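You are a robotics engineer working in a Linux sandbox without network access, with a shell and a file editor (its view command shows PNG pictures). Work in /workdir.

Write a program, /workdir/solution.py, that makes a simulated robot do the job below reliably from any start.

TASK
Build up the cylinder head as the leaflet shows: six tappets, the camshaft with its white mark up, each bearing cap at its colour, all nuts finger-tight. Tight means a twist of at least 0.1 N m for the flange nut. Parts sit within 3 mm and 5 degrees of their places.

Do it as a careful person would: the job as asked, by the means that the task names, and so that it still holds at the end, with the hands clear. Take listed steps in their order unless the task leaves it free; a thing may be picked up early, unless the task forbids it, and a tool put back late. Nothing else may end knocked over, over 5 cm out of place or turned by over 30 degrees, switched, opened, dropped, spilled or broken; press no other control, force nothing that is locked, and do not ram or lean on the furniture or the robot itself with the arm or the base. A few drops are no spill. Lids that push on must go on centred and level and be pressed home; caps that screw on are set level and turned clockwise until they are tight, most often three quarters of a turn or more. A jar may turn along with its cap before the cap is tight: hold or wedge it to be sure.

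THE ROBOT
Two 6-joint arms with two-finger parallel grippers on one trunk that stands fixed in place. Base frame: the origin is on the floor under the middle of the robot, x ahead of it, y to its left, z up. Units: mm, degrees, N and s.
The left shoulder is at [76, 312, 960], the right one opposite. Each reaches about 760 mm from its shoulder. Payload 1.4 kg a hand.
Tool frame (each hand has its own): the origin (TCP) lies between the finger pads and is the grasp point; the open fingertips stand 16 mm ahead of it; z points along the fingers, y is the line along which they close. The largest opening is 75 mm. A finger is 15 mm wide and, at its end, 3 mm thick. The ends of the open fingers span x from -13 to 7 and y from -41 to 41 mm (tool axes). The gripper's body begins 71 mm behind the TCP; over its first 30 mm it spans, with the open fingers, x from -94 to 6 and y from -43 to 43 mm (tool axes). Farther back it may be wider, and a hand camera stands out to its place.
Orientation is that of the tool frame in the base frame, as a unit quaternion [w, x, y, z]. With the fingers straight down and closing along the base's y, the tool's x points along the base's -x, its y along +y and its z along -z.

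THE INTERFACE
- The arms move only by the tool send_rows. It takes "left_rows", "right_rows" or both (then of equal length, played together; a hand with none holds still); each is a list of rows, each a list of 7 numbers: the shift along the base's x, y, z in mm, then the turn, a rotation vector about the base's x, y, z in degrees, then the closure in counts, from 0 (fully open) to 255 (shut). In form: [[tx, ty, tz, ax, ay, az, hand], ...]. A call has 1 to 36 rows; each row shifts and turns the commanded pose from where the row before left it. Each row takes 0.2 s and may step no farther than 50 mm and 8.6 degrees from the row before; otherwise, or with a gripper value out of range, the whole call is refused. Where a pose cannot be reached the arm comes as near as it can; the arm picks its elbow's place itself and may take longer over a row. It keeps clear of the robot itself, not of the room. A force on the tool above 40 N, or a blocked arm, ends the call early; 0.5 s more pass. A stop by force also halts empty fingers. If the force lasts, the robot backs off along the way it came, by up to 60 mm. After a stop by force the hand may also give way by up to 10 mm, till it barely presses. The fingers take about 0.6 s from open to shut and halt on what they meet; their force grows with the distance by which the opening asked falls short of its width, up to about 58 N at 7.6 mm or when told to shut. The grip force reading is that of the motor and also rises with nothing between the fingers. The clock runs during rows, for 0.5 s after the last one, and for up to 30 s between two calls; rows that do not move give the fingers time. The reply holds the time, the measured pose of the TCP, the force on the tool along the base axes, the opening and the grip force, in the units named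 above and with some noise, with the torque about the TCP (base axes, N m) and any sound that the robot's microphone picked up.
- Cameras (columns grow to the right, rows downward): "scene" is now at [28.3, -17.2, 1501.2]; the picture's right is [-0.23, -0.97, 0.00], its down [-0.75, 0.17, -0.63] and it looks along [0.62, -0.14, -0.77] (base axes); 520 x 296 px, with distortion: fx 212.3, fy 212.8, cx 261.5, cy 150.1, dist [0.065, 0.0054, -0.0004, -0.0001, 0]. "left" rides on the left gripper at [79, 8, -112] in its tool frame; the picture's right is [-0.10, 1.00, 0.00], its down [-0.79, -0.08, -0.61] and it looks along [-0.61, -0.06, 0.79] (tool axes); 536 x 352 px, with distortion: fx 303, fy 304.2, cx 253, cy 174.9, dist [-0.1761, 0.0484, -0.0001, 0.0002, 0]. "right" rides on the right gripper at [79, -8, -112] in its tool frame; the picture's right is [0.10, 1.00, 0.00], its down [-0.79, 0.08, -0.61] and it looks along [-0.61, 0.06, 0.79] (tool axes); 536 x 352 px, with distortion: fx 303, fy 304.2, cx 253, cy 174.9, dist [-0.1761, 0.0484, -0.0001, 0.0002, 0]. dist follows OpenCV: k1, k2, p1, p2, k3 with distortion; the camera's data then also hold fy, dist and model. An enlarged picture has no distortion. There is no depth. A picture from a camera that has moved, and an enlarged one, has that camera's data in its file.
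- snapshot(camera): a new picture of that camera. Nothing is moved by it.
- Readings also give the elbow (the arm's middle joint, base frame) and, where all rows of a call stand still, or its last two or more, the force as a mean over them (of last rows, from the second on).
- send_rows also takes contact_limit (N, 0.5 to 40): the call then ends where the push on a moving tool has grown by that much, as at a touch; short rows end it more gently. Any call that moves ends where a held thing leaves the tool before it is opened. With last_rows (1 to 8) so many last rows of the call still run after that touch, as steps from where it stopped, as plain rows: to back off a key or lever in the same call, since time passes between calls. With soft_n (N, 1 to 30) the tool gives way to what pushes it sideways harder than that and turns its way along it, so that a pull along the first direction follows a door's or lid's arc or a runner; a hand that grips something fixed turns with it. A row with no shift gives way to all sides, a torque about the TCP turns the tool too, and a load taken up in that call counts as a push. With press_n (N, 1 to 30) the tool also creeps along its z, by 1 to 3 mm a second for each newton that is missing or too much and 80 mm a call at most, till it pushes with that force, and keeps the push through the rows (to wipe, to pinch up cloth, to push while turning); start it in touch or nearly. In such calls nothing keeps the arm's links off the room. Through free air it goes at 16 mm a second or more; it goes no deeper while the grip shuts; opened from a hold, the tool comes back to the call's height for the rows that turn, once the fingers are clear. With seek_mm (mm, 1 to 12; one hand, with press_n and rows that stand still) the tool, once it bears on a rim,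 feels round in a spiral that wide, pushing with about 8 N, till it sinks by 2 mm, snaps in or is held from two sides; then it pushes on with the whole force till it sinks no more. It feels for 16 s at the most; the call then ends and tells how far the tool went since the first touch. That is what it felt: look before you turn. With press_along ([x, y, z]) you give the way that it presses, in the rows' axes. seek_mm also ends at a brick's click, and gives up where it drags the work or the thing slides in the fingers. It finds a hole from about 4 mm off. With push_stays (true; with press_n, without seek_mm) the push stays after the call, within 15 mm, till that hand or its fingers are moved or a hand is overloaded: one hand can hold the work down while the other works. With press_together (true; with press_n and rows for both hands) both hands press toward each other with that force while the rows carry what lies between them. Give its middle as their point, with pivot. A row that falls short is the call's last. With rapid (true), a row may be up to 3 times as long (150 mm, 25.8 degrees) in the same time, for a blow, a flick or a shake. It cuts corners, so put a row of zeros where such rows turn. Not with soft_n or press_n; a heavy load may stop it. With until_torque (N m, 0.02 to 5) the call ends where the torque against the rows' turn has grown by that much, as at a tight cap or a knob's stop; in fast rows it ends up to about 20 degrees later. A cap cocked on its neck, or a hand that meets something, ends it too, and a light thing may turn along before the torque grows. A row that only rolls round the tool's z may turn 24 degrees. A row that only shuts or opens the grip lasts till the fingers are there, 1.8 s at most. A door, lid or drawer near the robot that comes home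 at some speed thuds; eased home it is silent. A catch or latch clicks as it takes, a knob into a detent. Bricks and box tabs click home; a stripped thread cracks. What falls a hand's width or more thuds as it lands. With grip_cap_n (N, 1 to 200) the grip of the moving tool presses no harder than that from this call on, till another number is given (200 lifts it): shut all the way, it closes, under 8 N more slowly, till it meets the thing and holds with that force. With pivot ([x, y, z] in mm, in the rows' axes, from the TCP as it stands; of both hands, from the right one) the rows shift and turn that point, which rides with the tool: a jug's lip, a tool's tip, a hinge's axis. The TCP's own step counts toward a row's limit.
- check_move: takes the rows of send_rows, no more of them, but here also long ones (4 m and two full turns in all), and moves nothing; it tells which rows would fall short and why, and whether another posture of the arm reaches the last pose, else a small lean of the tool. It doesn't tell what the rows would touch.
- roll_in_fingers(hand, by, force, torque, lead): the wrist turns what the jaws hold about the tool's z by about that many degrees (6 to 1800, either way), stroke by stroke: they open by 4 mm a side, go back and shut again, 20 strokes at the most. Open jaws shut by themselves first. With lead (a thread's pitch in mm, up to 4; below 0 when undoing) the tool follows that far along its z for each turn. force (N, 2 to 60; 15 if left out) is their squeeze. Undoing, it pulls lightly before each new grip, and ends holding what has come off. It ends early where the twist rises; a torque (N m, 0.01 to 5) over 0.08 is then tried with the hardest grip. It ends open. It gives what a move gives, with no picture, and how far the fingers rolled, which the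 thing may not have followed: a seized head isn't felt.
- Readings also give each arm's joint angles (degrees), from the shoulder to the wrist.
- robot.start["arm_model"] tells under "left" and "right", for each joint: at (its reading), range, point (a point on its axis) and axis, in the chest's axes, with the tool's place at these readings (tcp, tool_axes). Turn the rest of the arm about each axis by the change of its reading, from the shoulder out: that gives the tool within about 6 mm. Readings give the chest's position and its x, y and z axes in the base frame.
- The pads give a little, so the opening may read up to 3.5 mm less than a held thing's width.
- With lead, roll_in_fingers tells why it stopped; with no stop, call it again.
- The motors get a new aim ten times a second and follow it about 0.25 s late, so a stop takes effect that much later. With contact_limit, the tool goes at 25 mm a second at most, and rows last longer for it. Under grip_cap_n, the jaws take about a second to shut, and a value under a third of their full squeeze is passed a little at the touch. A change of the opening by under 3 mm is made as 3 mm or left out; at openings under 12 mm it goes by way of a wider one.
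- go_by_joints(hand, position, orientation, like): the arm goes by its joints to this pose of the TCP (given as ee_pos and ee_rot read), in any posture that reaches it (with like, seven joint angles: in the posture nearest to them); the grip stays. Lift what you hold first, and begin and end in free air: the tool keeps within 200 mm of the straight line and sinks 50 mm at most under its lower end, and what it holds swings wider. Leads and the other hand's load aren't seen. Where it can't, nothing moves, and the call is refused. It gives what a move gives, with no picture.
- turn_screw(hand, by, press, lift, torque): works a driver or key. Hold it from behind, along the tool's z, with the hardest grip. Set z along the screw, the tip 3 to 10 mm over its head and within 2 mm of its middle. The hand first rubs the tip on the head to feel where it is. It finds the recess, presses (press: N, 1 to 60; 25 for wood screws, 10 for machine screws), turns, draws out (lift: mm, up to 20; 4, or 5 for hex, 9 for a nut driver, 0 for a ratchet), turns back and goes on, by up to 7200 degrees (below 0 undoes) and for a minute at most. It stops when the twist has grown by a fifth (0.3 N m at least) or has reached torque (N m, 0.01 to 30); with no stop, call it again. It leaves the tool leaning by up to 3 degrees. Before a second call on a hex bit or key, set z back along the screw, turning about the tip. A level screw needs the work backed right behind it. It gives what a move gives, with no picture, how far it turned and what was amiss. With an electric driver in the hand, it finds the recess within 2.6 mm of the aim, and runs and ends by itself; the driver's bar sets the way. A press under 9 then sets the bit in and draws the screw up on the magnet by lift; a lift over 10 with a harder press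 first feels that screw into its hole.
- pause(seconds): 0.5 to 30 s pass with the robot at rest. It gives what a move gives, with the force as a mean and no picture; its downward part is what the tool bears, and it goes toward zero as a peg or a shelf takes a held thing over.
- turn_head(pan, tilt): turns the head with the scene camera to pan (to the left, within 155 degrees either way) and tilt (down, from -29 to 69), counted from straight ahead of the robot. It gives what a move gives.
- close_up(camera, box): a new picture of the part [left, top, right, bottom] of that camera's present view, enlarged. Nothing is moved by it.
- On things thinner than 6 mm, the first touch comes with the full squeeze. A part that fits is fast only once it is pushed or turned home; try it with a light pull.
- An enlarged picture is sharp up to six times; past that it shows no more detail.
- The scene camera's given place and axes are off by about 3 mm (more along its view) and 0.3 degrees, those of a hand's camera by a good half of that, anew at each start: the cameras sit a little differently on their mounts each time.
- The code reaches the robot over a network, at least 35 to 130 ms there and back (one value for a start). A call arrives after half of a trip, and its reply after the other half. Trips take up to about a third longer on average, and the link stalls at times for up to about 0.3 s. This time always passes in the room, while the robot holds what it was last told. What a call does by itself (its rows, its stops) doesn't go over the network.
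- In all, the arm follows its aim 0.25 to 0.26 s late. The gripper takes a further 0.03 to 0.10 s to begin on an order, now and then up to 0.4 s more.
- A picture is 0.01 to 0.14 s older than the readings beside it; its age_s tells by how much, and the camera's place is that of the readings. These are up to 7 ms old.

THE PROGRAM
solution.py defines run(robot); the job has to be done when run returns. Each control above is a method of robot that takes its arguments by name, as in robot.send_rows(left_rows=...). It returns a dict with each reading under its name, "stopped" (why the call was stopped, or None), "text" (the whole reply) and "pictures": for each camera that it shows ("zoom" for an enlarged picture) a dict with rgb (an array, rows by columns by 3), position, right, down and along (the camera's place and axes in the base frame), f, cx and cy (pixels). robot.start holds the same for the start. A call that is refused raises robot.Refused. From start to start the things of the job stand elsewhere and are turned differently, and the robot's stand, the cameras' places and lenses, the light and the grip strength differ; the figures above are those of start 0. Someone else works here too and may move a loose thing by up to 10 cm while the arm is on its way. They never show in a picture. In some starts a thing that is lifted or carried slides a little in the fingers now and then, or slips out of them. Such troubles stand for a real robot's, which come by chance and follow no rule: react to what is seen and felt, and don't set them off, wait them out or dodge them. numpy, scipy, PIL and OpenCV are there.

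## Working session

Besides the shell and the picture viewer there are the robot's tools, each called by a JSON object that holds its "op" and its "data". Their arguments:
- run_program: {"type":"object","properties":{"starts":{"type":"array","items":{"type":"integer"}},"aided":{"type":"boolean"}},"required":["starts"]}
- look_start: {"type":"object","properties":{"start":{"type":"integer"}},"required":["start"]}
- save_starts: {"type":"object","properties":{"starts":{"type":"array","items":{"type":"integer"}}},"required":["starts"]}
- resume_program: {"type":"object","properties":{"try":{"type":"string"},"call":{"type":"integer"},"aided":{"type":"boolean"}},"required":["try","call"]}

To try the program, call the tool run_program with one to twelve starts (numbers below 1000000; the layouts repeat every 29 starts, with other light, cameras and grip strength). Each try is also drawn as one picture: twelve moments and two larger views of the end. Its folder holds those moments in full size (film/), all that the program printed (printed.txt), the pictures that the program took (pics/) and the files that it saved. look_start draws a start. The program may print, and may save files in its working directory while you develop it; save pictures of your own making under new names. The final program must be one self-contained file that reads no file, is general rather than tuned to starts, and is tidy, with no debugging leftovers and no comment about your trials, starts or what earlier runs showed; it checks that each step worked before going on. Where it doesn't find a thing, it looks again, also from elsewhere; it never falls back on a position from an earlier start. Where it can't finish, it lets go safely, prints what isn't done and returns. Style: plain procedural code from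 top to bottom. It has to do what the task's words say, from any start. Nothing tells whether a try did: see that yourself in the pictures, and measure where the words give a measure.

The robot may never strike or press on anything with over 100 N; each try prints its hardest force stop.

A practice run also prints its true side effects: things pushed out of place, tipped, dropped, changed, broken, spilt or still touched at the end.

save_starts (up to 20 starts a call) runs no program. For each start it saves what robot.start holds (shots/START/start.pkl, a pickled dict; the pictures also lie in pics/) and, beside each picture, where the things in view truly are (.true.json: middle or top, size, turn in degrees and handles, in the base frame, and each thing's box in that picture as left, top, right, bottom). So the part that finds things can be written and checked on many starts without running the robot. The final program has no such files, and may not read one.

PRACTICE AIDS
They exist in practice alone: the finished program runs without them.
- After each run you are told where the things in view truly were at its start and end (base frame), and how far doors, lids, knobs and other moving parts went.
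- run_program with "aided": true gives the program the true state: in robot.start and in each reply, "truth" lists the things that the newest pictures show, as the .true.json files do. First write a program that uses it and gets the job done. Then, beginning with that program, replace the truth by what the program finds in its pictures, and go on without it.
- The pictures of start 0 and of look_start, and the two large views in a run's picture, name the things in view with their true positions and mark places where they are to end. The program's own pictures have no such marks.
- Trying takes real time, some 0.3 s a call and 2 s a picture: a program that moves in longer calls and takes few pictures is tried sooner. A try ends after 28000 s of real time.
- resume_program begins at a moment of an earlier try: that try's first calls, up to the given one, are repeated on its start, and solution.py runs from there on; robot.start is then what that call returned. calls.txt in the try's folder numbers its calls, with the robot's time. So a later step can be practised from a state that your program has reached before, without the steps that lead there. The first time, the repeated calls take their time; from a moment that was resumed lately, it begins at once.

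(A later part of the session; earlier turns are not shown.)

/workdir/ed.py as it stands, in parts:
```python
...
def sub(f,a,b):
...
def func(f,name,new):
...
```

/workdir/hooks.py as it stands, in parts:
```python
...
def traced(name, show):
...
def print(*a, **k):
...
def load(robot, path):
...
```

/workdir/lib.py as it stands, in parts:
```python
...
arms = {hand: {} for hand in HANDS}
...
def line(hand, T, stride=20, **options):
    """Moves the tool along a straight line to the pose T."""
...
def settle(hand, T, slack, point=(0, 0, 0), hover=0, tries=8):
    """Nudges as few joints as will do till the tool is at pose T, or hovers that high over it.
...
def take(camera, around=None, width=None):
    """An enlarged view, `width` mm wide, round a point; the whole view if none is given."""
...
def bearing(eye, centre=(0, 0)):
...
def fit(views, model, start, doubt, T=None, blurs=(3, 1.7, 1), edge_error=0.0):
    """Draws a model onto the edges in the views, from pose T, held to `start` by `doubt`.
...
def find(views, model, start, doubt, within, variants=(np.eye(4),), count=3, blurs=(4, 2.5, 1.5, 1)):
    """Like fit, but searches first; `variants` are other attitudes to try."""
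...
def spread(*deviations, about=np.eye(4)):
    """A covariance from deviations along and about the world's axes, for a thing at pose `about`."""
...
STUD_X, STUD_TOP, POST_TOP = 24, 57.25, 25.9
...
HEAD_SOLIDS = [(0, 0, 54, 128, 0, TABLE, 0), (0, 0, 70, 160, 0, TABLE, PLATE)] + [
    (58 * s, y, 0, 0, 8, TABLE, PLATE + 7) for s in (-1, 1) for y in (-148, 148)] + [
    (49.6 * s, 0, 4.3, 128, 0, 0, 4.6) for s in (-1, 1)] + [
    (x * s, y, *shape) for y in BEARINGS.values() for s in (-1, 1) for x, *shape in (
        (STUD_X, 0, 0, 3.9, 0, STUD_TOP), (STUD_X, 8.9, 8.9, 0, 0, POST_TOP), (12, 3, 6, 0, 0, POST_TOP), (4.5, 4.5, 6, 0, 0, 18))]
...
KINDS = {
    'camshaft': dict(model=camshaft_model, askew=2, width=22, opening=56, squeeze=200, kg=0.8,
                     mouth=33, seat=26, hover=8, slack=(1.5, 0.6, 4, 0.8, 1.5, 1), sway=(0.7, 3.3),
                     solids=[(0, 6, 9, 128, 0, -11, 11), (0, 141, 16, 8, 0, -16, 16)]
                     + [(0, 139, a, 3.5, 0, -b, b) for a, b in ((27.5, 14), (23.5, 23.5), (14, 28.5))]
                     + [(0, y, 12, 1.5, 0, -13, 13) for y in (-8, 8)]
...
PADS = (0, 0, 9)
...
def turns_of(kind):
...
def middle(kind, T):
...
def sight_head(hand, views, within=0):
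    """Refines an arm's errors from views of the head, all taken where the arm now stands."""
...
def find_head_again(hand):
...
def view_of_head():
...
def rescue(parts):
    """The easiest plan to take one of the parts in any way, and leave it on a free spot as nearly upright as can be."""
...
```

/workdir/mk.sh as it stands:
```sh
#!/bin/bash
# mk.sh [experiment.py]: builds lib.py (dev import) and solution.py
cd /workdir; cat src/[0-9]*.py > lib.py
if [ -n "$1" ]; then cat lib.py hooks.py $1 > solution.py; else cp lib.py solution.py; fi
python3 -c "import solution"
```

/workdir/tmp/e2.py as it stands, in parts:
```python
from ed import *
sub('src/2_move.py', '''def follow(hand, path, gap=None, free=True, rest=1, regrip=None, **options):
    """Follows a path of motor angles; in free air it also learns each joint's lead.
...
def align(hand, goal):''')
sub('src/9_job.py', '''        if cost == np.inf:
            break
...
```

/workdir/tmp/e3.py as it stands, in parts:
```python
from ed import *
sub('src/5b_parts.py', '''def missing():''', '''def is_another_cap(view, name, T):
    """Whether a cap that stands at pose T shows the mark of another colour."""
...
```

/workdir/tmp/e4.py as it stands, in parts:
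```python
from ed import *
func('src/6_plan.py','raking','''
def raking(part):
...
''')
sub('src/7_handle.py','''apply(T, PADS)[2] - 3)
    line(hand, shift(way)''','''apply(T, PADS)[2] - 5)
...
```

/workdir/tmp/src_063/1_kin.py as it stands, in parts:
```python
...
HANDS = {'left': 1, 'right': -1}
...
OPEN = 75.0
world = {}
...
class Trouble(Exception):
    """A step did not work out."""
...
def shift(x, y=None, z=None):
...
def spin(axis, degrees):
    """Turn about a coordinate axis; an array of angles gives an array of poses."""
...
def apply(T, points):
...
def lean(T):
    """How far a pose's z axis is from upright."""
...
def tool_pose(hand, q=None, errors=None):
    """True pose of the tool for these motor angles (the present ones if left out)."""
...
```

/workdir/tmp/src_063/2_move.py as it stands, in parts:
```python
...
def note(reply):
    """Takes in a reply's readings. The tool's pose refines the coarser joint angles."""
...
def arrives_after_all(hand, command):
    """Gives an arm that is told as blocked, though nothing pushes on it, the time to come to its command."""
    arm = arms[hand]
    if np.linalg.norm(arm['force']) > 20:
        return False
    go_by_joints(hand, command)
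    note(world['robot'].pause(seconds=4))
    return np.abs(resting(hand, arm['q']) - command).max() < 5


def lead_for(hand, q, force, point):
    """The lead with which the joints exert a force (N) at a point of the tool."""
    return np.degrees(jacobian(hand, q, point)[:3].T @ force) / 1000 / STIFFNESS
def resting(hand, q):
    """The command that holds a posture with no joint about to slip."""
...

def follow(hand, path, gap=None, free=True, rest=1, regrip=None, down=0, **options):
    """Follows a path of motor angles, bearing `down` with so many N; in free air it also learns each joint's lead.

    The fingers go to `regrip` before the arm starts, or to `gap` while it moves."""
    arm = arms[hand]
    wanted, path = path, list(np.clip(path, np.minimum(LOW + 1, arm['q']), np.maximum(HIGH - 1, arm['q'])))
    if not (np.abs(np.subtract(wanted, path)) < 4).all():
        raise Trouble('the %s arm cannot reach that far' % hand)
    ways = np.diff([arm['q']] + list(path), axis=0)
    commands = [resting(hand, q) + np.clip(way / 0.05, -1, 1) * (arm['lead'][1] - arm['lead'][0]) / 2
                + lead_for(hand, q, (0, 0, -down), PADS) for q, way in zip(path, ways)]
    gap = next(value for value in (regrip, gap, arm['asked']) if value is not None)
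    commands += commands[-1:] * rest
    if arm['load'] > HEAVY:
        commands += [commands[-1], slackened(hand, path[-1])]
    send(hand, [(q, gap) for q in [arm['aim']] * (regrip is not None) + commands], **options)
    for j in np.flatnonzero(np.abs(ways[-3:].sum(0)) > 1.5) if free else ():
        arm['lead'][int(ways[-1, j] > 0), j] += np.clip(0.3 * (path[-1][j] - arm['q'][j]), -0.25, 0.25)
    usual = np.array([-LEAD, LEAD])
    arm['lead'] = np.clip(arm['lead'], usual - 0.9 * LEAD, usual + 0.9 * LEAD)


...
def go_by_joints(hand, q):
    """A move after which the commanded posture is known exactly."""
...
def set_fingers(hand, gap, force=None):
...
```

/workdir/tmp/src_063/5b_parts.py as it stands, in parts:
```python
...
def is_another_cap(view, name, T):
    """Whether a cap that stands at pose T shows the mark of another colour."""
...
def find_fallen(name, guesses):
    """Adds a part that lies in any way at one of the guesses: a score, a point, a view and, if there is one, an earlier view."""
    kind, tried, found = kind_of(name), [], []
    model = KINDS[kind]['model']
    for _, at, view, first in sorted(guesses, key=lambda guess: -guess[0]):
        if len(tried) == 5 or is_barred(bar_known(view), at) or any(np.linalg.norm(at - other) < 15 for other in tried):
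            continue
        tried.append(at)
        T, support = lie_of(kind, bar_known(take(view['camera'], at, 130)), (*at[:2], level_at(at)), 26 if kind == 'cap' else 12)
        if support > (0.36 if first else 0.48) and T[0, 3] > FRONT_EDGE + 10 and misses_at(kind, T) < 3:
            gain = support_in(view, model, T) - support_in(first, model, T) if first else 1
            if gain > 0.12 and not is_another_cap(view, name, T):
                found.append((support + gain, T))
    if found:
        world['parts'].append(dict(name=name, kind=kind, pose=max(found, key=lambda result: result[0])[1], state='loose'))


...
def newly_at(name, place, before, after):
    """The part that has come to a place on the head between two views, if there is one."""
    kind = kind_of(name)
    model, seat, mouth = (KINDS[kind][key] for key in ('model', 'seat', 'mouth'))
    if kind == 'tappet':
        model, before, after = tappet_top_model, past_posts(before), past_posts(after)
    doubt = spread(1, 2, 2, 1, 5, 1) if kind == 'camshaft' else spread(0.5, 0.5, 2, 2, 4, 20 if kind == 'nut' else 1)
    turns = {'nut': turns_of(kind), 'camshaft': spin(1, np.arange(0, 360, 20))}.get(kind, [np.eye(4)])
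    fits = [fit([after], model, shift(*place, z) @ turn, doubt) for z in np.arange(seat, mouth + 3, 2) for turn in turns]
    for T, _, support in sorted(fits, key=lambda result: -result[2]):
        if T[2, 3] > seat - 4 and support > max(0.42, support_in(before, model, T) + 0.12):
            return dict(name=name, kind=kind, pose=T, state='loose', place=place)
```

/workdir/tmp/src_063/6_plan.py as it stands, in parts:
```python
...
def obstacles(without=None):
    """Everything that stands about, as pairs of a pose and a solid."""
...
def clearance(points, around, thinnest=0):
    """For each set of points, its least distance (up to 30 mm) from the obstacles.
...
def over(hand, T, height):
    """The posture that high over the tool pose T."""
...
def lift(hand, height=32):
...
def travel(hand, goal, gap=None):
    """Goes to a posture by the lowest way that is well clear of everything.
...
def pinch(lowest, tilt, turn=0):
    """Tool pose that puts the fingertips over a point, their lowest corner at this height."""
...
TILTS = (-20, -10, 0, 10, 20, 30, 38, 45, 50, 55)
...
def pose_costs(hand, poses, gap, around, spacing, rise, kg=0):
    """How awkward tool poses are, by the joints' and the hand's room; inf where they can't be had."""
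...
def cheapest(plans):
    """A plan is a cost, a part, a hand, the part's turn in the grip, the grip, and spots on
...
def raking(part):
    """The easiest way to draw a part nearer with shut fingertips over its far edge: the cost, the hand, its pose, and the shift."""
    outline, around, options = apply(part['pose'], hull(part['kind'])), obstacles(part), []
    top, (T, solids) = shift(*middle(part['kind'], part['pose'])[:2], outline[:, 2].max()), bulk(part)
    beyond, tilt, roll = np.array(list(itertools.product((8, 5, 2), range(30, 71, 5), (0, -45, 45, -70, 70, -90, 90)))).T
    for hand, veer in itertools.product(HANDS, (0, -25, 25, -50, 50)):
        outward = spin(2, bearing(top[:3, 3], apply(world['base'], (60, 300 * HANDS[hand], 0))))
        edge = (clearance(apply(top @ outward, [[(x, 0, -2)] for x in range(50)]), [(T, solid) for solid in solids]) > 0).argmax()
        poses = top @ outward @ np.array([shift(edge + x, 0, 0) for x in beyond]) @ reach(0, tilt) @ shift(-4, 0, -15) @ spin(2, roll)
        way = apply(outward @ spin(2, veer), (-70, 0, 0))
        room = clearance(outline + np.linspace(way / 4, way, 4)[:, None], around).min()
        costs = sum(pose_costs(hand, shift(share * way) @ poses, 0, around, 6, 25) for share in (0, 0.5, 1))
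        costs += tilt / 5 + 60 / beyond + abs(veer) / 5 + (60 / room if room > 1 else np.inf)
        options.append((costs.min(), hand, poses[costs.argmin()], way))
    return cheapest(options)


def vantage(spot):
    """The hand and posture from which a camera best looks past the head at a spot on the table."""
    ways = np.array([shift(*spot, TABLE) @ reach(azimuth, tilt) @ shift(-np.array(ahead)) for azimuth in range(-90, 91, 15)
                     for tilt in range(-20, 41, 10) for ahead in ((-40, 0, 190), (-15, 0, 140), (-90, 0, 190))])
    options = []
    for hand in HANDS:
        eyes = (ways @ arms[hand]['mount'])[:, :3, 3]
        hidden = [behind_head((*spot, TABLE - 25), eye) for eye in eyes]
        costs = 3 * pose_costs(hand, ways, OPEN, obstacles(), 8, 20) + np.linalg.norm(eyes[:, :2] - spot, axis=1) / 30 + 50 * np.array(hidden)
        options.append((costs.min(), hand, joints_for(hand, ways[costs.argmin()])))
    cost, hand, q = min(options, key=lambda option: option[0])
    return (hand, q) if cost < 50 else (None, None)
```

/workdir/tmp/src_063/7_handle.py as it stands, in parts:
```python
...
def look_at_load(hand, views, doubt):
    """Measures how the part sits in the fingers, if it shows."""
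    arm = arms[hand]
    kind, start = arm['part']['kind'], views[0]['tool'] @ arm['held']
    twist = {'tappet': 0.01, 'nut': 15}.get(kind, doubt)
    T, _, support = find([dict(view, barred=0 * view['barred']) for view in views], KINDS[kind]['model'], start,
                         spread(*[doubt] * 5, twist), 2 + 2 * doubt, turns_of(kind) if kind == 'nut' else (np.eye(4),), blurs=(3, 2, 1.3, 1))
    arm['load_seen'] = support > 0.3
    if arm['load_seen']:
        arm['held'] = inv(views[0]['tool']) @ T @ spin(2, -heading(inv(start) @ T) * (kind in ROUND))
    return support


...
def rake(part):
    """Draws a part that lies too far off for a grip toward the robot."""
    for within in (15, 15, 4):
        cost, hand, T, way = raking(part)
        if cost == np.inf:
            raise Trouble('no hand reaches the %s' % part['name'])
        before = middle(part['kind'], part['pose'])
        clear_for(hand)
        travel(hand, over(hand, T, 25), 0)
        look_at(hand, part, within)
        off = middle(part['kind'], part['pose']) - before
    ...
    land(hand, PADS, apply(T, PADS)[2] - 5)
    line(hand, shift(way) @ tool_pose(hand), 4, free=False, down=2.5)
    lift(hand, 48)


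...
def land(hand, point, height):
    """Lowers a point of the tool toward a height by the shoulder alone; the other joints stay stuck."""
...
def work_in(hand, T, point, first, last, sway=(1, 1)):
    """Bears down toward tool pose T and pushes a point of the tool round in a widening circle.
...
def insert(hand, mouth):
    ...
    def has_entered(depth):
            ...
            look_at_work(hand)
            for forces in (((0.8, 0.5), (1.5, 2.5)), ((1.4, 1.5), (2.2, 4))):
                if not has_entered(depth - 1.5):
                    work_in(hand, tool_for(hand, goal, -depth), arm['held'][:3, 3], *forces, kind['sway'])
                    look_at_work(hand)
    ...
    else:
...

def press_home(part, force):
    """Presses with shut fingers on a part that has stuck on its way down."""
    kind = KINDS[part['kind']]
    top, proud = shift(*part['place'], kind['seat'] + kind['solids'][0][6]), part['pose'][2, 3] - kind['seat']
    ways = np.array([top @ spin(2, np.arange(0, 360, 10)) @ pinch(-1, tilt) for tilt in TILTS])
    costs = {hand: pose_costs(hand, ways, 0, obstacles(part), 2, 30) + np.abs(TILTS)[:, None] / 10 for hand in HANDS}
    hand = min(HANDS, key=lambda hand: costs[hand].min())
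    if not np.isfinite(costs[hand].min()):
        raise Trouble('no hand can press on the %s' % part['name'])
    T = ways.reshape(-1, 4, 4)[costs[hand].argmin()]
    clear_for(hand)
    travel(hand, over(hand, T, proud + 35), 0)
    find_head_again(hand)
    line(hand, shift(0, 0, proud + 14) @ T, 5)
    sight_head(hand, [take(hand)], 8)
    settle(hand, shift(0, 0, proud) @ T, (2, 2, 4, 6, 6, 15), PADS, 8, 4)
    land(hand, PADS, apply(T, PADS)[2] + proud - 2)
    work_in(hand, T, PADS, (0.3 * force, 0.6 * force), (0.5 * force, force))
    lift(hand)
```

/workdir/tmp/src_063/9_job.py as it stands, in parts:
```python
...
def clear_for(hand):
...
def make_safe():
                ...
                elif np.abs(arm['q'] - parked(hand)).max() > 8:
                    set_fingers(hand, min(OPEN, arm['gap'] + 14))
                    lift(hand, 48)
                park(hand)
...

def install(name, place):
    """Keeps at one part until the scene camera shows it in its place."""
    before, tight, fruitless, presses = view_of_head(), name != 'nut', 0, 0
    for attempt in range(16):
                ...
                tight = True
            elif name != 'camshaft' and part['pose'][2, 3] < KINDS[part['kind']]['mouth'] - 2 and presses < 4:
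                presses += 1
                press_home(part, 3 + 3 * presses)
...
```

```bash
cd /workdir && cat > tmp/e.py <<'EOF'
from ed import *
sub('src/7_handle.py', """    twist = {'tappet': 0.01, 'nut': 15}.get(kind, doubt)
    T, _, support = find([dict(view, barred=0 * view['barred']) for view in views], KINDS[kind]['model'], start,
                         spread(*[doubt] * 5, twist), 2 + 2 * doubt, turns_of(kind) if kind == 'nut' else (np.eye(4),), blurs=(3, 2, 1.3, 1))
""", """    twist = {'tappet': 0.01, 'nut': 15}.get(kind, doubt)
    slips = {'nut': turns_of(kind), 'camshaft': shift(0, 40, 0) @ spin(0, np.arange(-8, 9, 4)) @ shift(0, -40, 0)}.get(kind, [np.eye(4)])
    T, _, support = find([dict(view, barred=0 * view['barred']) for view in views], KINDS[kind]['model'], start,
                         spread(*[doubt] * 5, twist), 2 + 2 * doubt, slips, blurs=(6, 4) * (kind == 'camshaft') + (3, 2, 1.3, 1))
""")
sub('src/7_handle.py', """            for forces in (((0.8, 0.5), (1.5, 2.5)), ((1.4, 1.5), (2.2, 4))):
                if not has_entered(depth - 1.5):
""", """            for least, *forces in ((max(depth - 1.5, 3), (0.8, 0.5), (1.5, 2.5)), (depth - 1.5, (1.4, 1.5), (2.2, 4))):
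                if not has_entered(least):
""")
func('src/7_handle.py', 'press_home', '''def press_home(part, force):
    """Presses with shut fingers on a part that has stuck on its way down, and first draws it upright if it is cocked."""
    kind = KINDS[part['kind']]
    top = shift(*part['place'], kind['seat'] + kind['solids'][0][6])
    proud = apply(part['pose'], (0, 0, kind['solids'][0][6])) - top[:3, 3]
    ways = np.array([top @ spin(2, np.arange(0, 360, 10)) @ pinch(-1, tilt) for tilt in TILTS])
    costs = {hand: pose_costs(hand, ways, 0, obstacles(part), 2, 30) + np.abs(TILTS)[:, None] / 10
             + np.minimum(pose_costs(hand, shift(proud) @ ways, 0, obstacles(part), 2, 15), 100) for hand in HANDS}
    hand = min(HANDS, key=lambda hand: costs[hand].min())
    if not np.isfinite(costs[hand].min()):
        raise Trouble('no hand can press on the %s' % part['name'])
    T = ways.reshape(-1, 4, 4)[costs[hand].argmin()]
    clear_for(hand)
    travel(hand, over(hand, T, proud[2] + 35), 0)
    find_head_again(hand)
    line(hand, shift(proud + (0, 0, 14)) @ T, 5)
    sight_head(hand, [take(hand)], 8)
    settle(hand, shift(proud) @ T, (2, 2, 4, 6, 6, 15), PADS, 8, 4)
    land(hand, PADS, apply(T, PADS)[2] + proud[2] - 2)
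    if np.linalg.norm(proud[:2]) > 3:
        line(hand, shift(proud * (-1.2, -1.2, 0)) @ tool_pose(hand), 2, free=False, down=2)
    work_in(hand, T, PADS, (0.3 * force, 0.6 * force), (0.5 * force, force))
    lift(hand)
''')
sub('src/5b_parts.py', """    for T, _, support in sorted(fits, key=lambda result: -result[2]):
        if T[2, 3] > seat - 4""", """    if kind == 'tappet':
        cocked = [fit([after], model, shift(*place, mouth) @ spin(2, way) @ spin(1, tilt), spread(1, 1, 1.5, 4, 4, 1))
                  for tilt in (12, 22, 32, 42) for way in range(0, 360, 30)]
        fits += [(T, covariance, support - 0.05) for T, covariance, support in cocked]
    for T, _, support in sorted(fits, key=lambda result: -result[2]):
        if T[2, 3] > seat - 4""")
sub('src/5b_parts.py', """            if gain > 0.12 and not is_another_cap(view, name, T):
""", """            room = clearance(middle(kind, T)[None, None], [(np.eye(4), solid) for solid in HEAD_SOLIDS])[0]
            if gain > 0.12 and room > 4 and not is_another_cap(view, name, T):
""")
sub('src/9_job.py', """            elif name != 'camshaft' and part['pose'][2, 3] < KINDS[part['kind']]['mouth'] - 2 and presses < 4:
""", """            elif presses < 4 and (name == 'tappet' or name != 'camshaft' and part['pose'][2, 3] < STUD_TOP - 2):
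""")
sub('src/6_plan.py', """    for hand, veer in itertools.product(HANDS, (0, -25, 25, -50, 50)):
        outward = spin(2, bearing(top[:3, 3], apply(world['base'], (60, 300 * HANDS[hand], 0))))
""", """    shoulders = {hand: apply(world['base'], (60, 300 * side, 0))[:2] for hand, side in HANDS.items()}
    if min(np.linalg.norm(top[:2, 3] - shoulder) for shoulder in shoulders.values()) < 550:
        return (np.inf,)
    for hand, veer in itertools.product(HANDS, (0, -25, 25, -50, 50)):
        outward = spin(2, bearing(top[:3, 3], shoulders[hand]))
""")
sub('src/7_handle.py', """        cost, hand, T, way = raking(part)
        if cost == np.inf:
            raise Trouble('no hand reaches the %s' % part['name'])
""", """        cost, *plan = raking(part)
        if cost == np.inf:
            raise Trouble('no hand reaches the %s' % part['name'])
        hand, T, way = plan
""")
EOF
./py tmp/e.py; ./mk.sh exp_0.py; grep -n "def cheapest" -A5 src/6_plan.py; cat ed.py; grep -n "^HANDS" src/1_kin.py; cat mkres.py; ls runs/063_start232/states; cat exp_0.py
```

```text
223:def cheapest(plans):
224-    """A plan is a cost, a part, a hand, the part's turn in the grip, the grip, and spots on
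225-    the table where the part is to be put down for another grip, if there is need of that."""
226-    return min(plans, key=lambda plan: plan[0], default=(np.inf,))
227-
228-
import re
def sub(f,a,b):
    f='/workdir/'+f; s=open(f).read(); assert s.count(a)==1,(f,a,s.count(a)); open(f,'w').write(s.replace(a,b))
def func(f,name,new):
    f='/workdir/'+f; s=open(f).read(); i=s.index('def %s('%name); m=re.compile(r'\n\n\n(?=\S)|\n*\Z').search(s,i)
    open(f,'w').write(s[:i]+new.strip('\n')+s[m.start():] if new else s[:i]+s[m.end():])
13:HANDS = {'left': 1, 'right': -1}
# mkres.py RUN_startS state step [steps]: experiment that goes on from a moment with both arms parked
import sys
run,st,k=sys.argv[1:4]; n=int(sys.argv[4]) if len(sys.argv)>4 else 1
open('/workdir/exp_t.py','w').write('''
def run(robot):
    load(robot, '/workdir/runs/%s/states/%04d.pkl')
    world['failures'] = []
    for h in HANDS: arms[h]['aim'] = parked(h)
    note(robot.pause(seconds=0.5))
    v = pickle.load(open('/workdir/runs/%s/my/%04d.pkl', 'rb')); v['rgb'] = v['rgb'].astype('f4') / 255
    v.update(smooth=cv2.GaussianBlur(np.sqrt(v['rgb']), (0, 0), .7), barred=np.zeros(v['rgb'].shape[:2], 'u1'))
    queue, real, _bring = [v], view_of_head, bring
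    globals()['view_of_head'] = lambda: queue.pop() if queue else real()
    skip = [%s]
    globals()['bring'] = lambda *a: skip.pop() if skip else _bring(*a)
    try:
        for name, place in STEPS[%s:%s + %d]: install(name, place)
    except Trouble as e: print('Giving up', e); make_safe()
'''%(run,int(st),run,int(st)+1,'0'*('skip' in sys.argv),k,k,n))
0034.pkl
0069.pkl
0403.pkl
0473.pkl
0774.pkl
```

```bash
cd /workdir && python3 mkres.py 063_start232 69 1 2 skip && ./mk.sh exp_t.py && sed -n 97,103p runs/063_start232/calls.txt | cut -c1-150; ls runs/063_start232/my | sed -n 1,400p | grep -E "0070|0474"
```

```text
97 141.2 s send_rows
98 146.0 s send_rows
99 147.2 s pause
100 148.0 s go_by_joints
101 148.1 s close_up
102 148.2 s close_up
103 148.9 s close_up
0070.pkl
0474.pkl
```

{"op": "resume_program", "data": {"try": "063_start232", "call": 101}}

```text
start 232: the program ran to its end; ended at 436 s after 145 calls; force stops 1, the hardest at 40 N; side effects: none; picture: runs/064_start232/film.png
truly, at the start (base frame, mm): bucket tappet middle [530.0, 177.0, 752.0], turned 26.0 degrees; bucket tappet middle [591.0, 195.0, 752.0], turned -96.0 degrees; bucket tappet middle [507.0, 381.0, 752.0], turned -110.0 degrees; bucket tappet middle [704.0, 173.0, 752.0], turned 15.0 degrees; bucket tappet middle [646.0, 196.0, 752.0], turned 131.0 degrees; bucket tappet middle [603.0, 290.0, 752.0], turned -96.0 degrees; camshaft middle [429.0, -342.0, 775.0], turned -94.0 degrees; red-marked bearing cap middle [542.0, -425.0, 749.0], turned 129.0 degrees; blue-marked bearing cap middle [561.0, -317.0, 749.0], turned 53.0 degrees; flange nut middle [492.0, 103.0, 745.0], turned -146.0 degrees; flange nut middle [402.0, 340.0, 745.0], turned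 18.0 degrees; flange nut middle [461.0, 249.0, 745.0], turned 62.0 degrees; flange nut middle [398.0, 93.0, 745.0], turned 1.0 degrees; flange nut middle [435.0, 205.0, 745.0], turned 135.0 degrees; flange nut middle [486.0, 298.0, 745.0], turned 30.0 degrees; camshaft cradle middle [428.0, -356.0, 757.0], turned -94.0 degrees
truly, at the end (base frame, mm): bucket tappet middle [625.0, -30.0, 828.0], turned -48.0 degrees; bucket tappet middle [591.0, 195.0, 752.0], turned -96.0 degrees; bucket tappet middle [507.0, 381.0, 752.0], turned -110.0 degrees; bucket tappet middle [704.0, 173.0, 752.0], turned 15.0 degrees; bucket tappet middle [625.0, 50.0, 828.0], turned 84.0 degrees; bucket tappet middle [625.0, 10.0, 828.0], turned 162.0 degrees; camshaft middle [429.0, -342.0, 775.0], turned -94.0 degrees; red-marked bearing cap middle [542.0, -425.0, 749.0], turned 129.0 degrees; yellow-marked bearing cap middle [755.0, -303.0, 749.0], turned -129.0 degrees; blue-marked bearing cap middle [561.0, -317.0, 749.0], turned 53.0 degrees; flange nut middle [492.0, 103.0, 745.0], turned -146.0 degrees; flange nut middle [402.0, 340.0, 745.0], turned 18.0 degrees; flange nut middle [398.0, 93.0, 745.0], turned 1.0 degrees; flange nut middle [435.0, 205.0, 745.0], turned 135.0 degrees; camshaft cradle middle [428.0, -356.0, 757.0], turned -94.0 degrees
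At the tappet: the right arm did not get there: stopped in row 22 (right hand): the arm was blocked (hand on something outside); the commanded pose is now the measured one
While clearing away: the right arm did not get there: stopped in row 1 (right hand): the arm was blocked (hand on something outside); the commanded pose is now the measured one
While clearing away: the right arm did not get there: stopped in row 1 (right hand): the arm was blocked (hand on something outside); the commanded pose is now the measured one
While clearing away: the right arm did not get there: stopped in row 1 (right hand): the arm was blocked (hand on something outside); the commanded pose is now the measured one
At the tappet: the right arm did not get there: stopped in row 4 (right hand): the force on the tool passed its limit at 40 N (the readings are from after the stop); the commanded pose is now the measured one
```

```bash
cd /workdir; cut -c1-200 runs/064_start232/say.txt | grep -v "nudge" | head -60; grep -v "^\[" runs/064_start232/log.txt | sed -n 1,48p | cut -c1-250
```

```text
[0] STEP tappet (0, 60) 148.1
[1] newly_at [ -1.23  61.24  -3.13   8.2   15.23 -59.51]
[5] sight right 18 0.62 [ 1.9  1.4  1.   0.  -0.1  0.1] chi 3.2 q [31. 50. 68.  7. 99.  4.]
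[7] sight right 8 0.61 [ 1.5 -2.1  0.3 -0.1 -0.1 -0.3] chi 16.3 q [30. 50. 70.  3. 99.  4.]
[8] settle 0.84 [-3.77 53.93 43.36]
[9] land [-4.64 53.48 34.06] [-0.14  1.78 -0.07 -0.02 -0.02 -0.1 ]
[11] work_in [-4.29 43.18 13.45] [ 0.74  3.3   1.62  5.43 -1.99  0.19]
[12] press_home 6
[18] newly_at [ -1.24  61.13  -3.26   8.2   15.63 -59.48]
[22] sight right 18 0.62 [-0.5  1.   0.4  0.1 -0.   0.1] chi 1.8 q [31. 49. 69.  6. 99.  4.]
[24] sight right 8 0.59 [ 1.2 -2.   0.4 -0.  -0.1 -0.3] chi 13.3 q [30. 51. 71.  3. 99.  4.]
[25] settle 0.3 [-3.69 53.08 39.1 ]
[26] land [-4.17 52.82 34.01] [-0.17  1.73 -0.09 -0.03 -0.08  0.01]
[28] work_in [-5.86 41.4  12.6 ] [ 0.7   4.68  2.45  7.84 -2.55  0.31]
[29] press_home 9
[34] newly_at [ -2.13  60.87  -3.2    9.78  16.54 -30.72]
[38] sight right 18 0.64 [-0.7  1.2  0.2  0.   0.   0.2] chi 3.0 q [31. 49. 68.  7. 98.  4.]
[40] sight right 8 0.6 [ 1.3 -2.   0.2 -0.1 -0.1 -0.3] chi 14.3 q [30. 51. 70.  3. 99.  4.]
[41] settle 0.43 [-3.4  52.92 39.43]
[42] land [-4.13 52.53 33.86] [-0.17  1.77 -0.25 -0.06 -0.07  0.02]
[46] TROUBLE At the tappet: the right arm did not get there: stopped in row 22 (right hand): the arm was blocked (hand on something outside); the commanded pose is now the measured one
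[49] TROUBLE While clearing away: the right arm did not get there: stopped in row 1 (right hand): the arm was blocked (hand on something outside); the commanded pose is now the measured one
[52] TROUBLE While clearing away: the right arm did not get there: stopped in row 1 (right hand): the arm was blocked (hand on something outside); the commanded pose is now the measured one
[55] TROUBLE While clearing away: the right arm did not get there: stopped in row 1 (right hand): the arm was blocked (hand on something outside); the commanded pose is now the measured one
[57] TROUBLE At the tappet: the right arm did not get there: stopped in row 4 (right hand): the force on the tool passed its limit at 40 N (the readings are from after the stop); the commanded pose is
[58] set_fingers 38.1
[64] newly_at [ -0.09  59.87 -12.77   0.19   0.97  -0.  ]
[64] STEP tappet (0, 20) 293.5
[65] route ===== tappet [-96. 227.] -> [ 0. 20.] right az 50 tilt 50 via None cost 55
[69] lie_of tappet 69 [-96. 227. -88.] 0.46 0
[69] look_at True 0.46 [-95.62 226.48 -76.55] lean 0
[71] look_at True 0.49 [-97.05 226.75 -76.67] lean 0
[73] settle 0.8 [-101.18  221.49  -34.36]
[75] look_at True 0.59 [-98.23 227.32 -76.9 ] lean 0
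[76] settle 0.66 [-102.43  221.11  -55.97]
[77] set_fingers 24.6
[79] look_at_load 0.59 [19.44  0.13 25.87]
[79] pick [ -7.23  -0.15  31.54   0.02 130.18   0.05]
[79] attitude_for az 40 sink 1
[84] look_at_load 0.68 [18.84 -0.09 26.96]
[85] sight right 18 0.57 [ 1.2 -1.7 -0.1 -0.   0.1 -0.1] chi 15.5 q [ 24.  48.  68.  14.  81. -15.]
[85] look_at_work 0.57 [ 1.17 20.69 34.19 -3.22 -2.49  0.01]
[87] look_at_load 0.56 [18.39 -0.1  27.61]
[88] sight right 8 0.55 [ 0.9 -0.7  0.3  0.  -0.1 -0. ] chi 5.0 q [ 24.  49.  71.   9.  81. -15.]
[88] look_at_work 0.55 [ 2.28 21.45 12.78 -2.95 -3.   -0.01]
[89] settle 0.95 [ 1.27 20.78  4.87 -3.38 -2.52  0.01]
[90] look_at_load 0.49 [18.26 -0.2  27.74]
[90] sight right 0 0.35 [ 0.  0.  0. -0.  0. -0.] chi 0.0 q [ 24.  50.  71.   9.  81. -16.]
[90] look_at_work 0.35 [ 1.48 20.83  4.88 -3.3  -2.59  0.01]
[90] align True
[91] land [ 0.34 20.35 -0.3  -3.5  -2.13  0.02] [-0.13  1.64 -0.28 -0.53 -0.1  -0.06]
[92] look_at_load 0.36 [18.1  -0.11 27.83]
[92] sight right 0 0.45 [ 0.  -0.3 -0.2 -0.   0.  -0. ] chi 0.7 q [ 24.  50.  71.   9.  81. -16.]
[92] look_at_work 0.45 [ 0.43 20.26 -0.41 -3.71 -1.75  0.04]
[93] work_in [-0.32 20.87 -5.23 -3.29 -2.34  0.01] [-0.16  1.93  1.    1.5   0.09  0.25]
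[94] look_at_load 0.32 [15.37 -1.4  25.46]
[94] sight right 0 0.43 [ 0.6 -0.4  0.6  0.  -0.1 -0.1] chi 2.0 q [ 24.  50.  73.   6.  81. -16.]
[94] look_at_work 0.43 [ 0.95 19.68 -0.92 -2.58 -1.3   0.02]
[95] work_in [ 1.86 20.28 -3.27 -2.35 -2.19 -0.  ] [ 0.27  2.51  1.8   3.07  0.98 -0.12]
[96] look_at_load 0.33 [13.52 -1.77 24.73]
1 close_up {'camera': 'scene', 'box': [226, 93, 313, 143]} t None 
2 send_rows {'right_rows': 23} t 154.9 ([616.9, 10.5, 896.9], [0.1, 0.4, 1.2], [-0.06, 0.05, 0.01], 0.0, 40.3, [31, 50, 0, 68, 7, 99, 4]) []
3 pause {'seconds': 0.5} t 156.0 []
4 pause {'seconds': 0.5} t 157.1 []
5 close_up {'camera': 'right', 'box': [0, 0, 536, 352]} t None 
6 send_rows {'right_rows': 5} t 159.0 ([623.3, 2.1, 885.5], [0.2, 0.6, 1.7], [-0.1, 0.06, 0.0], 0.0, 39.9, [30, 50, 0, 70, 3, 99, 4]) []
7 close_up {'camera': 'right', 'box': [0, 0, 536, 352]} t None 
8 send_rows {'right_rows': 17} t 163.2 ([621.4, 6.2, 878.5], [-0.8, -1.1, 0.4], [0.05, -0.05, 0.0], 0.0, 40.0, [30, 51, 0, 70, 3, 98, 4]) []
9 send_rows {'right_rows': 6} t 165.1 ([620.8, 5.4, 869.2], [-2.8, -1.8, 2.2], [-0.05, 0.04, 0.02], 0.0, 40.2, [30, 52, 0, 70, 3, 98, 4]) []
10 send_rows {'right_rows': 5} t 166.7 ([619.1, 6.0, 868.4], [-3.3, -4.2, 1.8], [0.06, -0.05, 0.03], 0.0, 39.8, [31, 52, 0, 70, 3, 98, 4]) []
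11 send_rows {'right_rows': 21} t 171.5 ([622.0, -6.4, 848.7], [0.8, -2.0, 7.8], [0.03, 0.02, 0.04], 0.0, 39.7, [30, 53, 0, 72, 0, 101, 4]) []
12 send_rows {'right_rows': 7} t 173.5 ([622.1, -9.6, 874.1], [-0.3, -0.1, -2.7], [0.04, -0.11, -0.02], 0.0, 40.1, [30, 51, 0, 70, 5, 101, 4]) []
13 send_rows {'right_rows': 4} t 175.1 ([626.1, -9.8, 953.1], [-0.2, -0.1, -1.9], [0.03, -0.03, -0.03], 0.0, 40.0, [30, 47, 0, 60, 18, 101, 4]) []
14 send_rows {'right_rows': 22} t 180.1 ([228.7, -498.7, 1023.0], [2.8, -2.3, 1.6], [-0.05, 0.0, -0.02], 0.0, 40.1, [-43, 5, 0, 90, 85, 90, -43]) []
15 pause {'seconds': 0.5} t 181.2 []
16 pause {'seconds': 0.5} t 182.3 []
17 go_by_joints {'hand': 'right', 'position': [230.0, -500.0, 1020.0], 'like': [-43.063199613778956, 5.095881924320244, 0.0, 90.15111536111877, 84.75300271456098, 90.0, -43.063199613778956], 'orientation': [3.964989296528032e-17, 0.0, 1.0, -3.5841937
18 close_up {'camera': 'scene', 'box': [226, 93, 313, 143]} t None 
19 send_rows {'right_rows': 22} t 188.7 ([616.4, 10.2, 899.7], [-0.8, 0.7, 1.8], [-0.05, 0.05, 0.05], 0.0, 40.5, [31, 49, 0, 69, 6, 99, 4]) []
20 pause {'seconds': 0.5} t 189.8 []
21 pause {'seconds': 0.5} t 190.9 []
22 close_up {'camera': 'right', 'box': [0, 0, 536, 352]} t None 
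23 send_rows {'right_rows': 6} t 192.9 ([622.1, 2.6, 882.2], [0.6, -1.5, 2.7], [-0.05, 0.06, 0.0], 0.0, 40.4, [30, 51, 0, 71, 3, 99, 4]) []
24 close_up {'camera': 'right', 'box': [0, 0, 536, 352]} t None 
25 send_rows {'right_rows': 17} t 197.2 ([621.7, 5.1, 874.1], [-0.5, -0.2, 0.6], [0.02, -0.02, -0.03], 0.0, 39.6, [30, 52, 0, 71, 2, 98, 4]) []
26 send_rows {'right_rows': 6} t 199.0 ([621.2, 4.9, 869.0], [-1.8, -1.6, 1.8], [-0.01, 0.06, 0.04], 0.0, 40.5, [30, 52, 0, 71, 2, 98, 4]) []
27 send_rows {'right_rows': 5} t 200.6 ([619.6, 4.7, 867.9], [-5.4, -3.3, 1.3], [0.03, -0.03, 0.03], 0.0, 40.1, [31, 52, 0, 70, 3, 99, 4]) []
28 send_rows {'right_rows': 22} t 205.6 ([620.3, -8.0, 847.6], [-2.9, -3.6, 9.7], [0.02, -0.07, 0.03], 0.0, 39.7, [30, 53, 0, 72, 1, 101, 4]) []
29 send_rows {'right_rows': 7} t 207.6 ([620.9, -11.2, 873.4], [0.3, -0.2, -2.2], [0.01, -0.05, 0.0], 0.0, 39.6, [30, 51, 0, 70, 5, 101, 4]) []
30 send_rows {'right_rows': 4} t 209.2 ([625.2, -10.8, 952.9], [-0.9, -0.4, -1.6], [0.0, -0.04, -0.05], 0.0, 40.4, [30, 47, 0, 59, 19, 101, 4]) []
31 send_rows {'right_rows': 22} t 214.2 ([228.7, -498.6, 1021.3], [2.6, -2.4, 1.4], [-0.03, 0.03, -0.04], 0.0, 40.1, [-43, 5, 0, 90, 85, 90, -43]) []
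32 pause {'seconds': 0.5} t 215.3 []
33 go_by_joints {'hand': 'right', 'position': [230.0, -500.0, 1020.0], 'like': [-43.063199613778956, 5.095881924320244, 0.0, 90.15111536111877, 84.75300271456098, 90.0, -43.063199613778956], 'orientation': [3.964989296528032e-17, 0.0, 1.0, -3.5841937
34 close_up {'camera': 'scene', 'box': [226, 93, 313, 143]} t None 
35 send_rows {'right_rows': 22} t 221.6 ([616.1, 10.8, 900.9], [-0.1, 0.3, 1.7], [-0.04, 0.04, 0.06], 0.0, 39.8, [31, 49, 0, 68, 7, 99, 4]) []
36 pause {'seconds': 0.5} t 222.7 []
37 pause {'seconds': 0.5} t 223.8 []
38 close_up {'camera': 'right', 'box': [0, 0, 536, 352]} t None 
39 send_rows {'right_rows': 6} t 225.9 ([624.2, 1.9, 882.5], [-0.5, 0.4, 0.7], [-0.01, 0.04, 0.0], 0.0, 39.5, [30, 51, 0, 70, 3, 99, 4]) []
40 close_up {'camera': 'right', 'box': [0, 0, 536, 352]} t None 
41 send_rows {'right_rows': 17} t 230.1 ([621.9, 5.1, 874.5], [-1.6, -0.9, -0.5], [0.02, -0.01, -0.01], 0.0, 40.1, [30, 52, 0, 70, 3, 98, 4]) []
42 send_rows {'right_rows': 6} t 231.9 ([621.3, 4.6, 868.9], [-4.2, -0.7, 2.6], [-0.02, 0.08, 0.01], 0.0, 40.3, [30, 52, 0, 70, 3, 98, 4]) []
43 send_rows {'right_rows': 5} t 233.5 ([620.3, 5.0, 868.6], [3.1, 0.4, 1.0], [0.03, -0.02, 0.03], 0.0, 40.1, [30, 52, 0, 70, 3, 99, 4]) []
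44 send_rows {'right_rows': 22} t 239.1 ([622.4, -9.7, 851.2], [-2.8, -0.9, 2.9], [-0.03, 0.01, -0.01], 0.0, 40.2, [30, 53, 0, 72, 0, 102, 4]) ['stops so far: 1', 'stopped in row 22 (right hand): the arm was blocked (hand on something outside); the c
45 go_by_joints {'hand': 'right', 'position': [548.9426175780743, -29.8267561651583, 740.9211523652236], 'like': [30.978996413779527, 59.3034773808404, 0.0, 75.51730892007018, 11.735401737309934, 98.0762644476431, 4.3812211132786185], 'orientation': 
46 pause {'seconds': 4} t 244.6 ['stops so far: 1']
47 send_rows {'right_rows': 1} t 250.7 ([623.6, -14.9, 853.1], [-1.4, 0.3, 1.2], [-0.4, -0.33, -0.58], 11.2, 0.1, [31, 53, 0, 72, 1, 107, 4]) ['stops so far: 2', 'stopped in row 1 (right hand): the arm was blocked (hand on something outside); the com
48 go_by_joints {'hand': 'right', 'position': [548.9426175780743, -29.8267561651583, 740.9211523652236], 'like': [30.978996413779527, 59.3034773808404, 0.0, 75.51730892007018, 11.735401737309934, 98.0762644476431, 4.3812211132786185], 'orientation': 
```

```bash
cd /workdir; cat > tmp/ck2.py <<'EOF'
from dv import *
import time
w,a=pickle.load(open('runs/063_start232/states/0069.pkl','rb')); world.update(w); 
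for h in HANDS: arms[h].update(a[h])
world['failures']=[]
base=[p for p in world['parts']]
def tilt_of(T): return round(np.degrees(np.arctan2(-T[2, 0], -T[2, 2])))
for y in (60,20,-20,-60,-100):
  for t in (12,18,25):
    row=[]
    for way in range(0,360,45):
        T=shift(0,y,-3)@spin(2,way)@spin(1,t)@shift(-1.5,0,0)
        top=apply(T,(0,0,24))
        if min(abs(top[1]-b) for b in (80,0,-80))<18: continue
        part=dict(name='tappet',kind='tappet',pose=T,state='loose',place=(0,y))
        world['parts']=base+[part]
        c,*r=rescue([part])
        row.append((way,round(float(c)) if c<np.inf else None))
    print(y,t,row)
EOF
./py tmp/ck2.py
```

```text
60 12 [(0, None), (180, None), (225, None), (270, None), (315, None)]
60 18 [(0, None), (180, None), (225, None), (270, None), (315, None)]
60 25 [(0, None), (180, None), (225, None), (270, None), (315, None)]
20 12 [(0, None), (45, None), (90, None), (135, None), (180, None)]
20 18 [(0, None), (45, None), (90, None), (135, None), (180, None)]
20 25 [(0, None), (45, None), (90, None), (135, None), (180, None)]
-20 12 [(0, None), (180, None), (225, None), (270, None), (315, None)]
-20 18 [(0, None), (180, None), (225, None), (270, None), (315, None)]
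-20 25 [(0, None), (180, None), (225, None), (270, None), (315, None)]
-60 12 [(0, None), (45, None), (90, None), (135, None), (180, None)]
-60 18 [(0, None), (45, None), (90, None), (135, None), (180, None)]
-60 25 [(0, None), (45, None), (90, None), (135, None), (180, None)]
-100 12 [(0, None), (180, None), (225, None), (270, None), (315, None)]
-100 18 [(0, None), (180, None), (225, None), (270, None), (315, None)]
-100 25 [(0, None), (180, None), (225, 172), (270, None), (315, None)]
```

```bash
cd /workdir && cat > tmp/e.py <<'EOF'
from ed import *
func('src/7_handle.py', 'press_home', '''def point_at(hand, T):
    """Lowers the shut fingertips to tool pose T on the head, and a little beyond."""
    clear_for(hand)
    travel(hand, over(hand, T, 35), 0)
    find_head_again(hand)
    line(hand, shift(0, 0, 14) @ T, 5)
    sight_head(hand, [take(hand)], 8)
    settle(hand, T, (2, 2, 4, 6, 6, 15), PADS, 8, 4)
    land(hand, PADS, apply(T, PADS)[2] - 2)


def push_upright(part, force):
    """Pushes from the side at a tappet that is cocked in its bore. Tells whether a hand could get there."""
    cost, *plan = righting(part)
    if cost == np.inf:
        return False
    hand, T, way = plan
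    point_at(hand, T)
    start = tool_pose(hand)
    line(hand, shift(way) @ start, 1.5, free=False, rest=3, push=force * way / np.linalg.norm(way))
    line(hand, shift(-way / 3 + (0, 0, 6)) @ tool_pose(hand), 3, free=False)
    lift(hand)
    return True


def press_home(part, force):
    """Presses with shut fingers on a part that has stuck on its way down."""
    kind = KINDS[part['kind']]
    top, proud = shift(*part['place'], kind['seat'] + kind['solids'][0][6]), part['pose'][2, 3] - kind['seat']
    ways = np.array([top @ spin(2, np.arange(0, 360, 10)) @ pinch(-1, tilt) for tilt in TILTS])
    costs = {hand: pose_costs(hand, ways, 0, obstacles(part), 2, 30) + np.abs(TILTS)[:, None] / 10 for hand in HANDS}
    hand = min(HANDS, key=lambda hand: costs[hand].min())
    if not np.isfinite(costs[hand].min()):
        raise Trouble('no hand can press on the %s' % part['name'])
    T = ways.reshape(-1, 4, 4)[costs[hand].argmin()]
    point_at(hand, shift(0, 0, proud) @ T)
    work_in(hand, T, PADS, (0.3 * force, 0.6 * force), (0.5 * force, force))
    lift(hand)
''')
sub('src/6_plan.py', '''def vantage(spot):''', '''def righting(part):
    """The easiest way to push a cocked tappet upright with shut fingertips: the cost, the hand, its pose, and the shift."""
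    top, around, options = shift(apply(part['pose'], (0, 0, 24))), obstacles(part), []
    off = top[:2, 3] - part['place']
    ways = np.concatenate([top @ spin(2, np.arange(0, 360, 10)) @ pinch(-5, tilt) for tilt in (*TILTS, 60, 65)])
    for hand, veer, apart in itertools.product(HANDS, (0, -25, 25, -45, 45), (18, 21, 24)):
        outward = apply(spin(2, bearing(off) + veer), (1, 0, 0))
        poses, way = shift(apart * outward) @ ways, (16 - apart - np.linalg.norm(off)) * outward
        costs = pose_costs(hand, poses, 0, around + [(top, (0, 0, 0, 0, 13, -24, 0))], 2, 15)
        costs += pose_costs(hand, shift(way) @ poses, 0, around, 2, 15) + (veer / 10) ** 2
        options.append((costs.min(), hand, poses[costs.argmin()], way))
    return cheapest(options)


def vantage(spot):''')
sub('src/2_move.py', '''def follow(hand, path, gap=None, free=True, rest=1, regrip=None, down=0, **options):
    """Follows a path of motor angles, bearing `down` with so many N; in free air it also learns each joint's lead.''',
'''def follow(hand, path, gap=None, free=True, rest=1, regrip=None, push=(0, 0, 0), **options):
    """Follows a path of motor angles, with a `push` (N) at the fingertips; in free air it also learns each joint's lead.''')
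sub('src/2_move.py', "lead_for(hand, q, (0, 0, -down), PADS)", "lead_for(hand, q, push, PADS)")
sub('src/7_handle.py', "free=False, down=2.5)", "free=False, push=(0, 0, -2.5))")
sub('src/2_move.py', """    note(world['robot'].pause(seconds=4))
    return np.abs(resting(hand, arm['q']) - command).max() < 5
""", """    note(world['robot'].pause(seconds=4))
    if np.abs(resting(hand, arm['q']) - command).max() < 5:
        return True
    go_by_joints(hand, resting(hand, arm['q']))
    return False
""")
sub('src/9_job.py', """                    set_fingers(hand, min(OPEN, arm['gap'] + 14))
""", """                    set_fingers(hand, min(OPEN, arm['gap'] + 14) * (arm['gap'] > 3))
""")
sub('src/9_job.py', """            elif presses < 4 and (name == 'tappet' or name != 'camshaft' and part['pose'][2, 3] < STUD_TOP - 2):
""", """            elif name == 'tappet' and lean(part['pose']) > 8 and pushes < 4 and push_upright(part, 1 + pushes):
                pushes += 1
            elif name != 'camshaft' and part['pose'][2, 3] < KINDS[part['kind']]['mouth'] - 2 and presses < 4:
""")
sub('src/9_job.py', "before, tight, fruitless, presses = view_of_head(), name != 'nut', 0, 0", "before, tight, fruitless, pushes, presses = view_of_head(), name != 'nut', 0, 0, 0")
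EOF
./py tmp/e.py; ./mk.sh; sed -i 's/c,\*r=rescue(\[part\])/c,*r=righting(part)/; s/for y in (60,20,-20,-60,-100)/for y in (100,60,20,-20,-60,-100)/' tmp/ck2.py; time ./py tmp/ck2.py; grep -n "def lead_for" -A4 src/2_move.py; grep -n "def jacobian" -A14 src/1_kin.py
```

```text
100 12 [(0, 11), (45, 7), (90, 7), (135, 8), (180, 8)]
100 18 [(0, 11), (45, 8), (90, 7), (135, 8), (180, 8)]
100 25 [(0, 12), (45, 10), (90, 9), (135, 10), (180, 10)]
60 12 [(0, 13), (180, 6), (225, 5), (270, 4), (315, 8)]
60 18 [(0, 14), (180, 6), (225, 5), (270, 4), (315, 8)]
60 25 [(0, 15), (180, 6), (225, 5), (270, 5), (315, 10)]
20 12 [(0, 15), (45, 9), (90, 4), (135, 5), (180, 6)]
20 18 [(0, 15), (45, 9), (90, 4), (135, 5), (180, 6)]
20 25 [(0, 16), (45, 10), (90, 5), (135, 5), (180, 6)]
-20 12 [(0, 9), (180, 6), (225, 5), (270, 4), (315, 7)]
-20 18 [(0, 10), (180, 6), (225, 5), (270, 4), (315, 7)]
-20 25 [(0, 10), (180, 6), (225, 5), (270, 4), (315, 8)]
-60 12 [(0, 11), (45, 7), (90, 4), (135, 5), (180, 6)]
-60 18 [(0, 11), (45, 7), (90, 4), (135, 5), (180, 6)]
-60 25 [(0, 11), (45, 9), (90, 4), (135, 5), (180, 6)]
-100 12 [(0, 9), (180, 6), (225, 5), (270, 4), (315, 4)]
-100 18 [(0, 9), (180, 6), (225, 5), (270, 4), (315, 4)]
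-100 25 [(0, 9), (180, 6), (225, 5), (270, 4), (315, 4)]
96:def lead_for(hand, q, force, point):
97-    """The lead with which the joints exert a force (N) at a point of the tool."""
98-    return np.degrees(jacobian(hand, q, point)[:3].T @ force) / 1000 / STIFFNESS
99-
100-
135:def jacobian(hand, q, point=(0, 0, 0)):
136-    """Shift of a point of the tool, and the tool's turn, per degree of each joint."""
137-    F = frames(hand, q)
138-    axes, levers = joint_axes(hand, F), apply(F[..., 6, :, :], point)[..., None, :] - F[..., :6, :3, 3]
139-    return np.swapaxes(np.concatenate([np.radians(np.cross(axes, levers)), axes], -1), -1, -2)
140-
141-
142-def gravity_torques(hand, q, load):
143-    """Rough torque (N m) of the arm's weight and a load (kg) on each joint."""
144-    F = frames(hand, q)
145-    at = F[..., :3, 3]
146-    masses = (((at[..., 1, :] + at[..., 2, :]) / 2, 1.2, 1), ((at[..., 2, :] + at[..., 3, :]) / 2, 1.0, 2),
147-              (at[..., 4, :], 0.5, 3), (apply(F[..., 6, :, :], (-40, 0, -110)), 1.0, 5), (at[..., 6, :], load, 5))
148-    moment = sum(np.cross(centre[..., None, :] - at[..., :6, :], (0, 0, -0.00981 * kg))
149-                 * (np.arange(6) <= last)[:, None] for centre, kg, last in masses)
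real	3m37.076s
user	3m31.367s
sys	0m5.875s
```

```bash
cd /workdir && cat >> hooks.py <<'EOF'
traced('push_upright', lambda r, p, f: (r, f))
traced('righting', lambda r, p: (round(r[0]), r[0] < np.inf and (r[1], apply(r[2], PADS), r[3])))
EOF
python3 mkres.py 063_start232 69 1 2 skip && ./mk.sh exp_t.py
```

```text
(no output)
```

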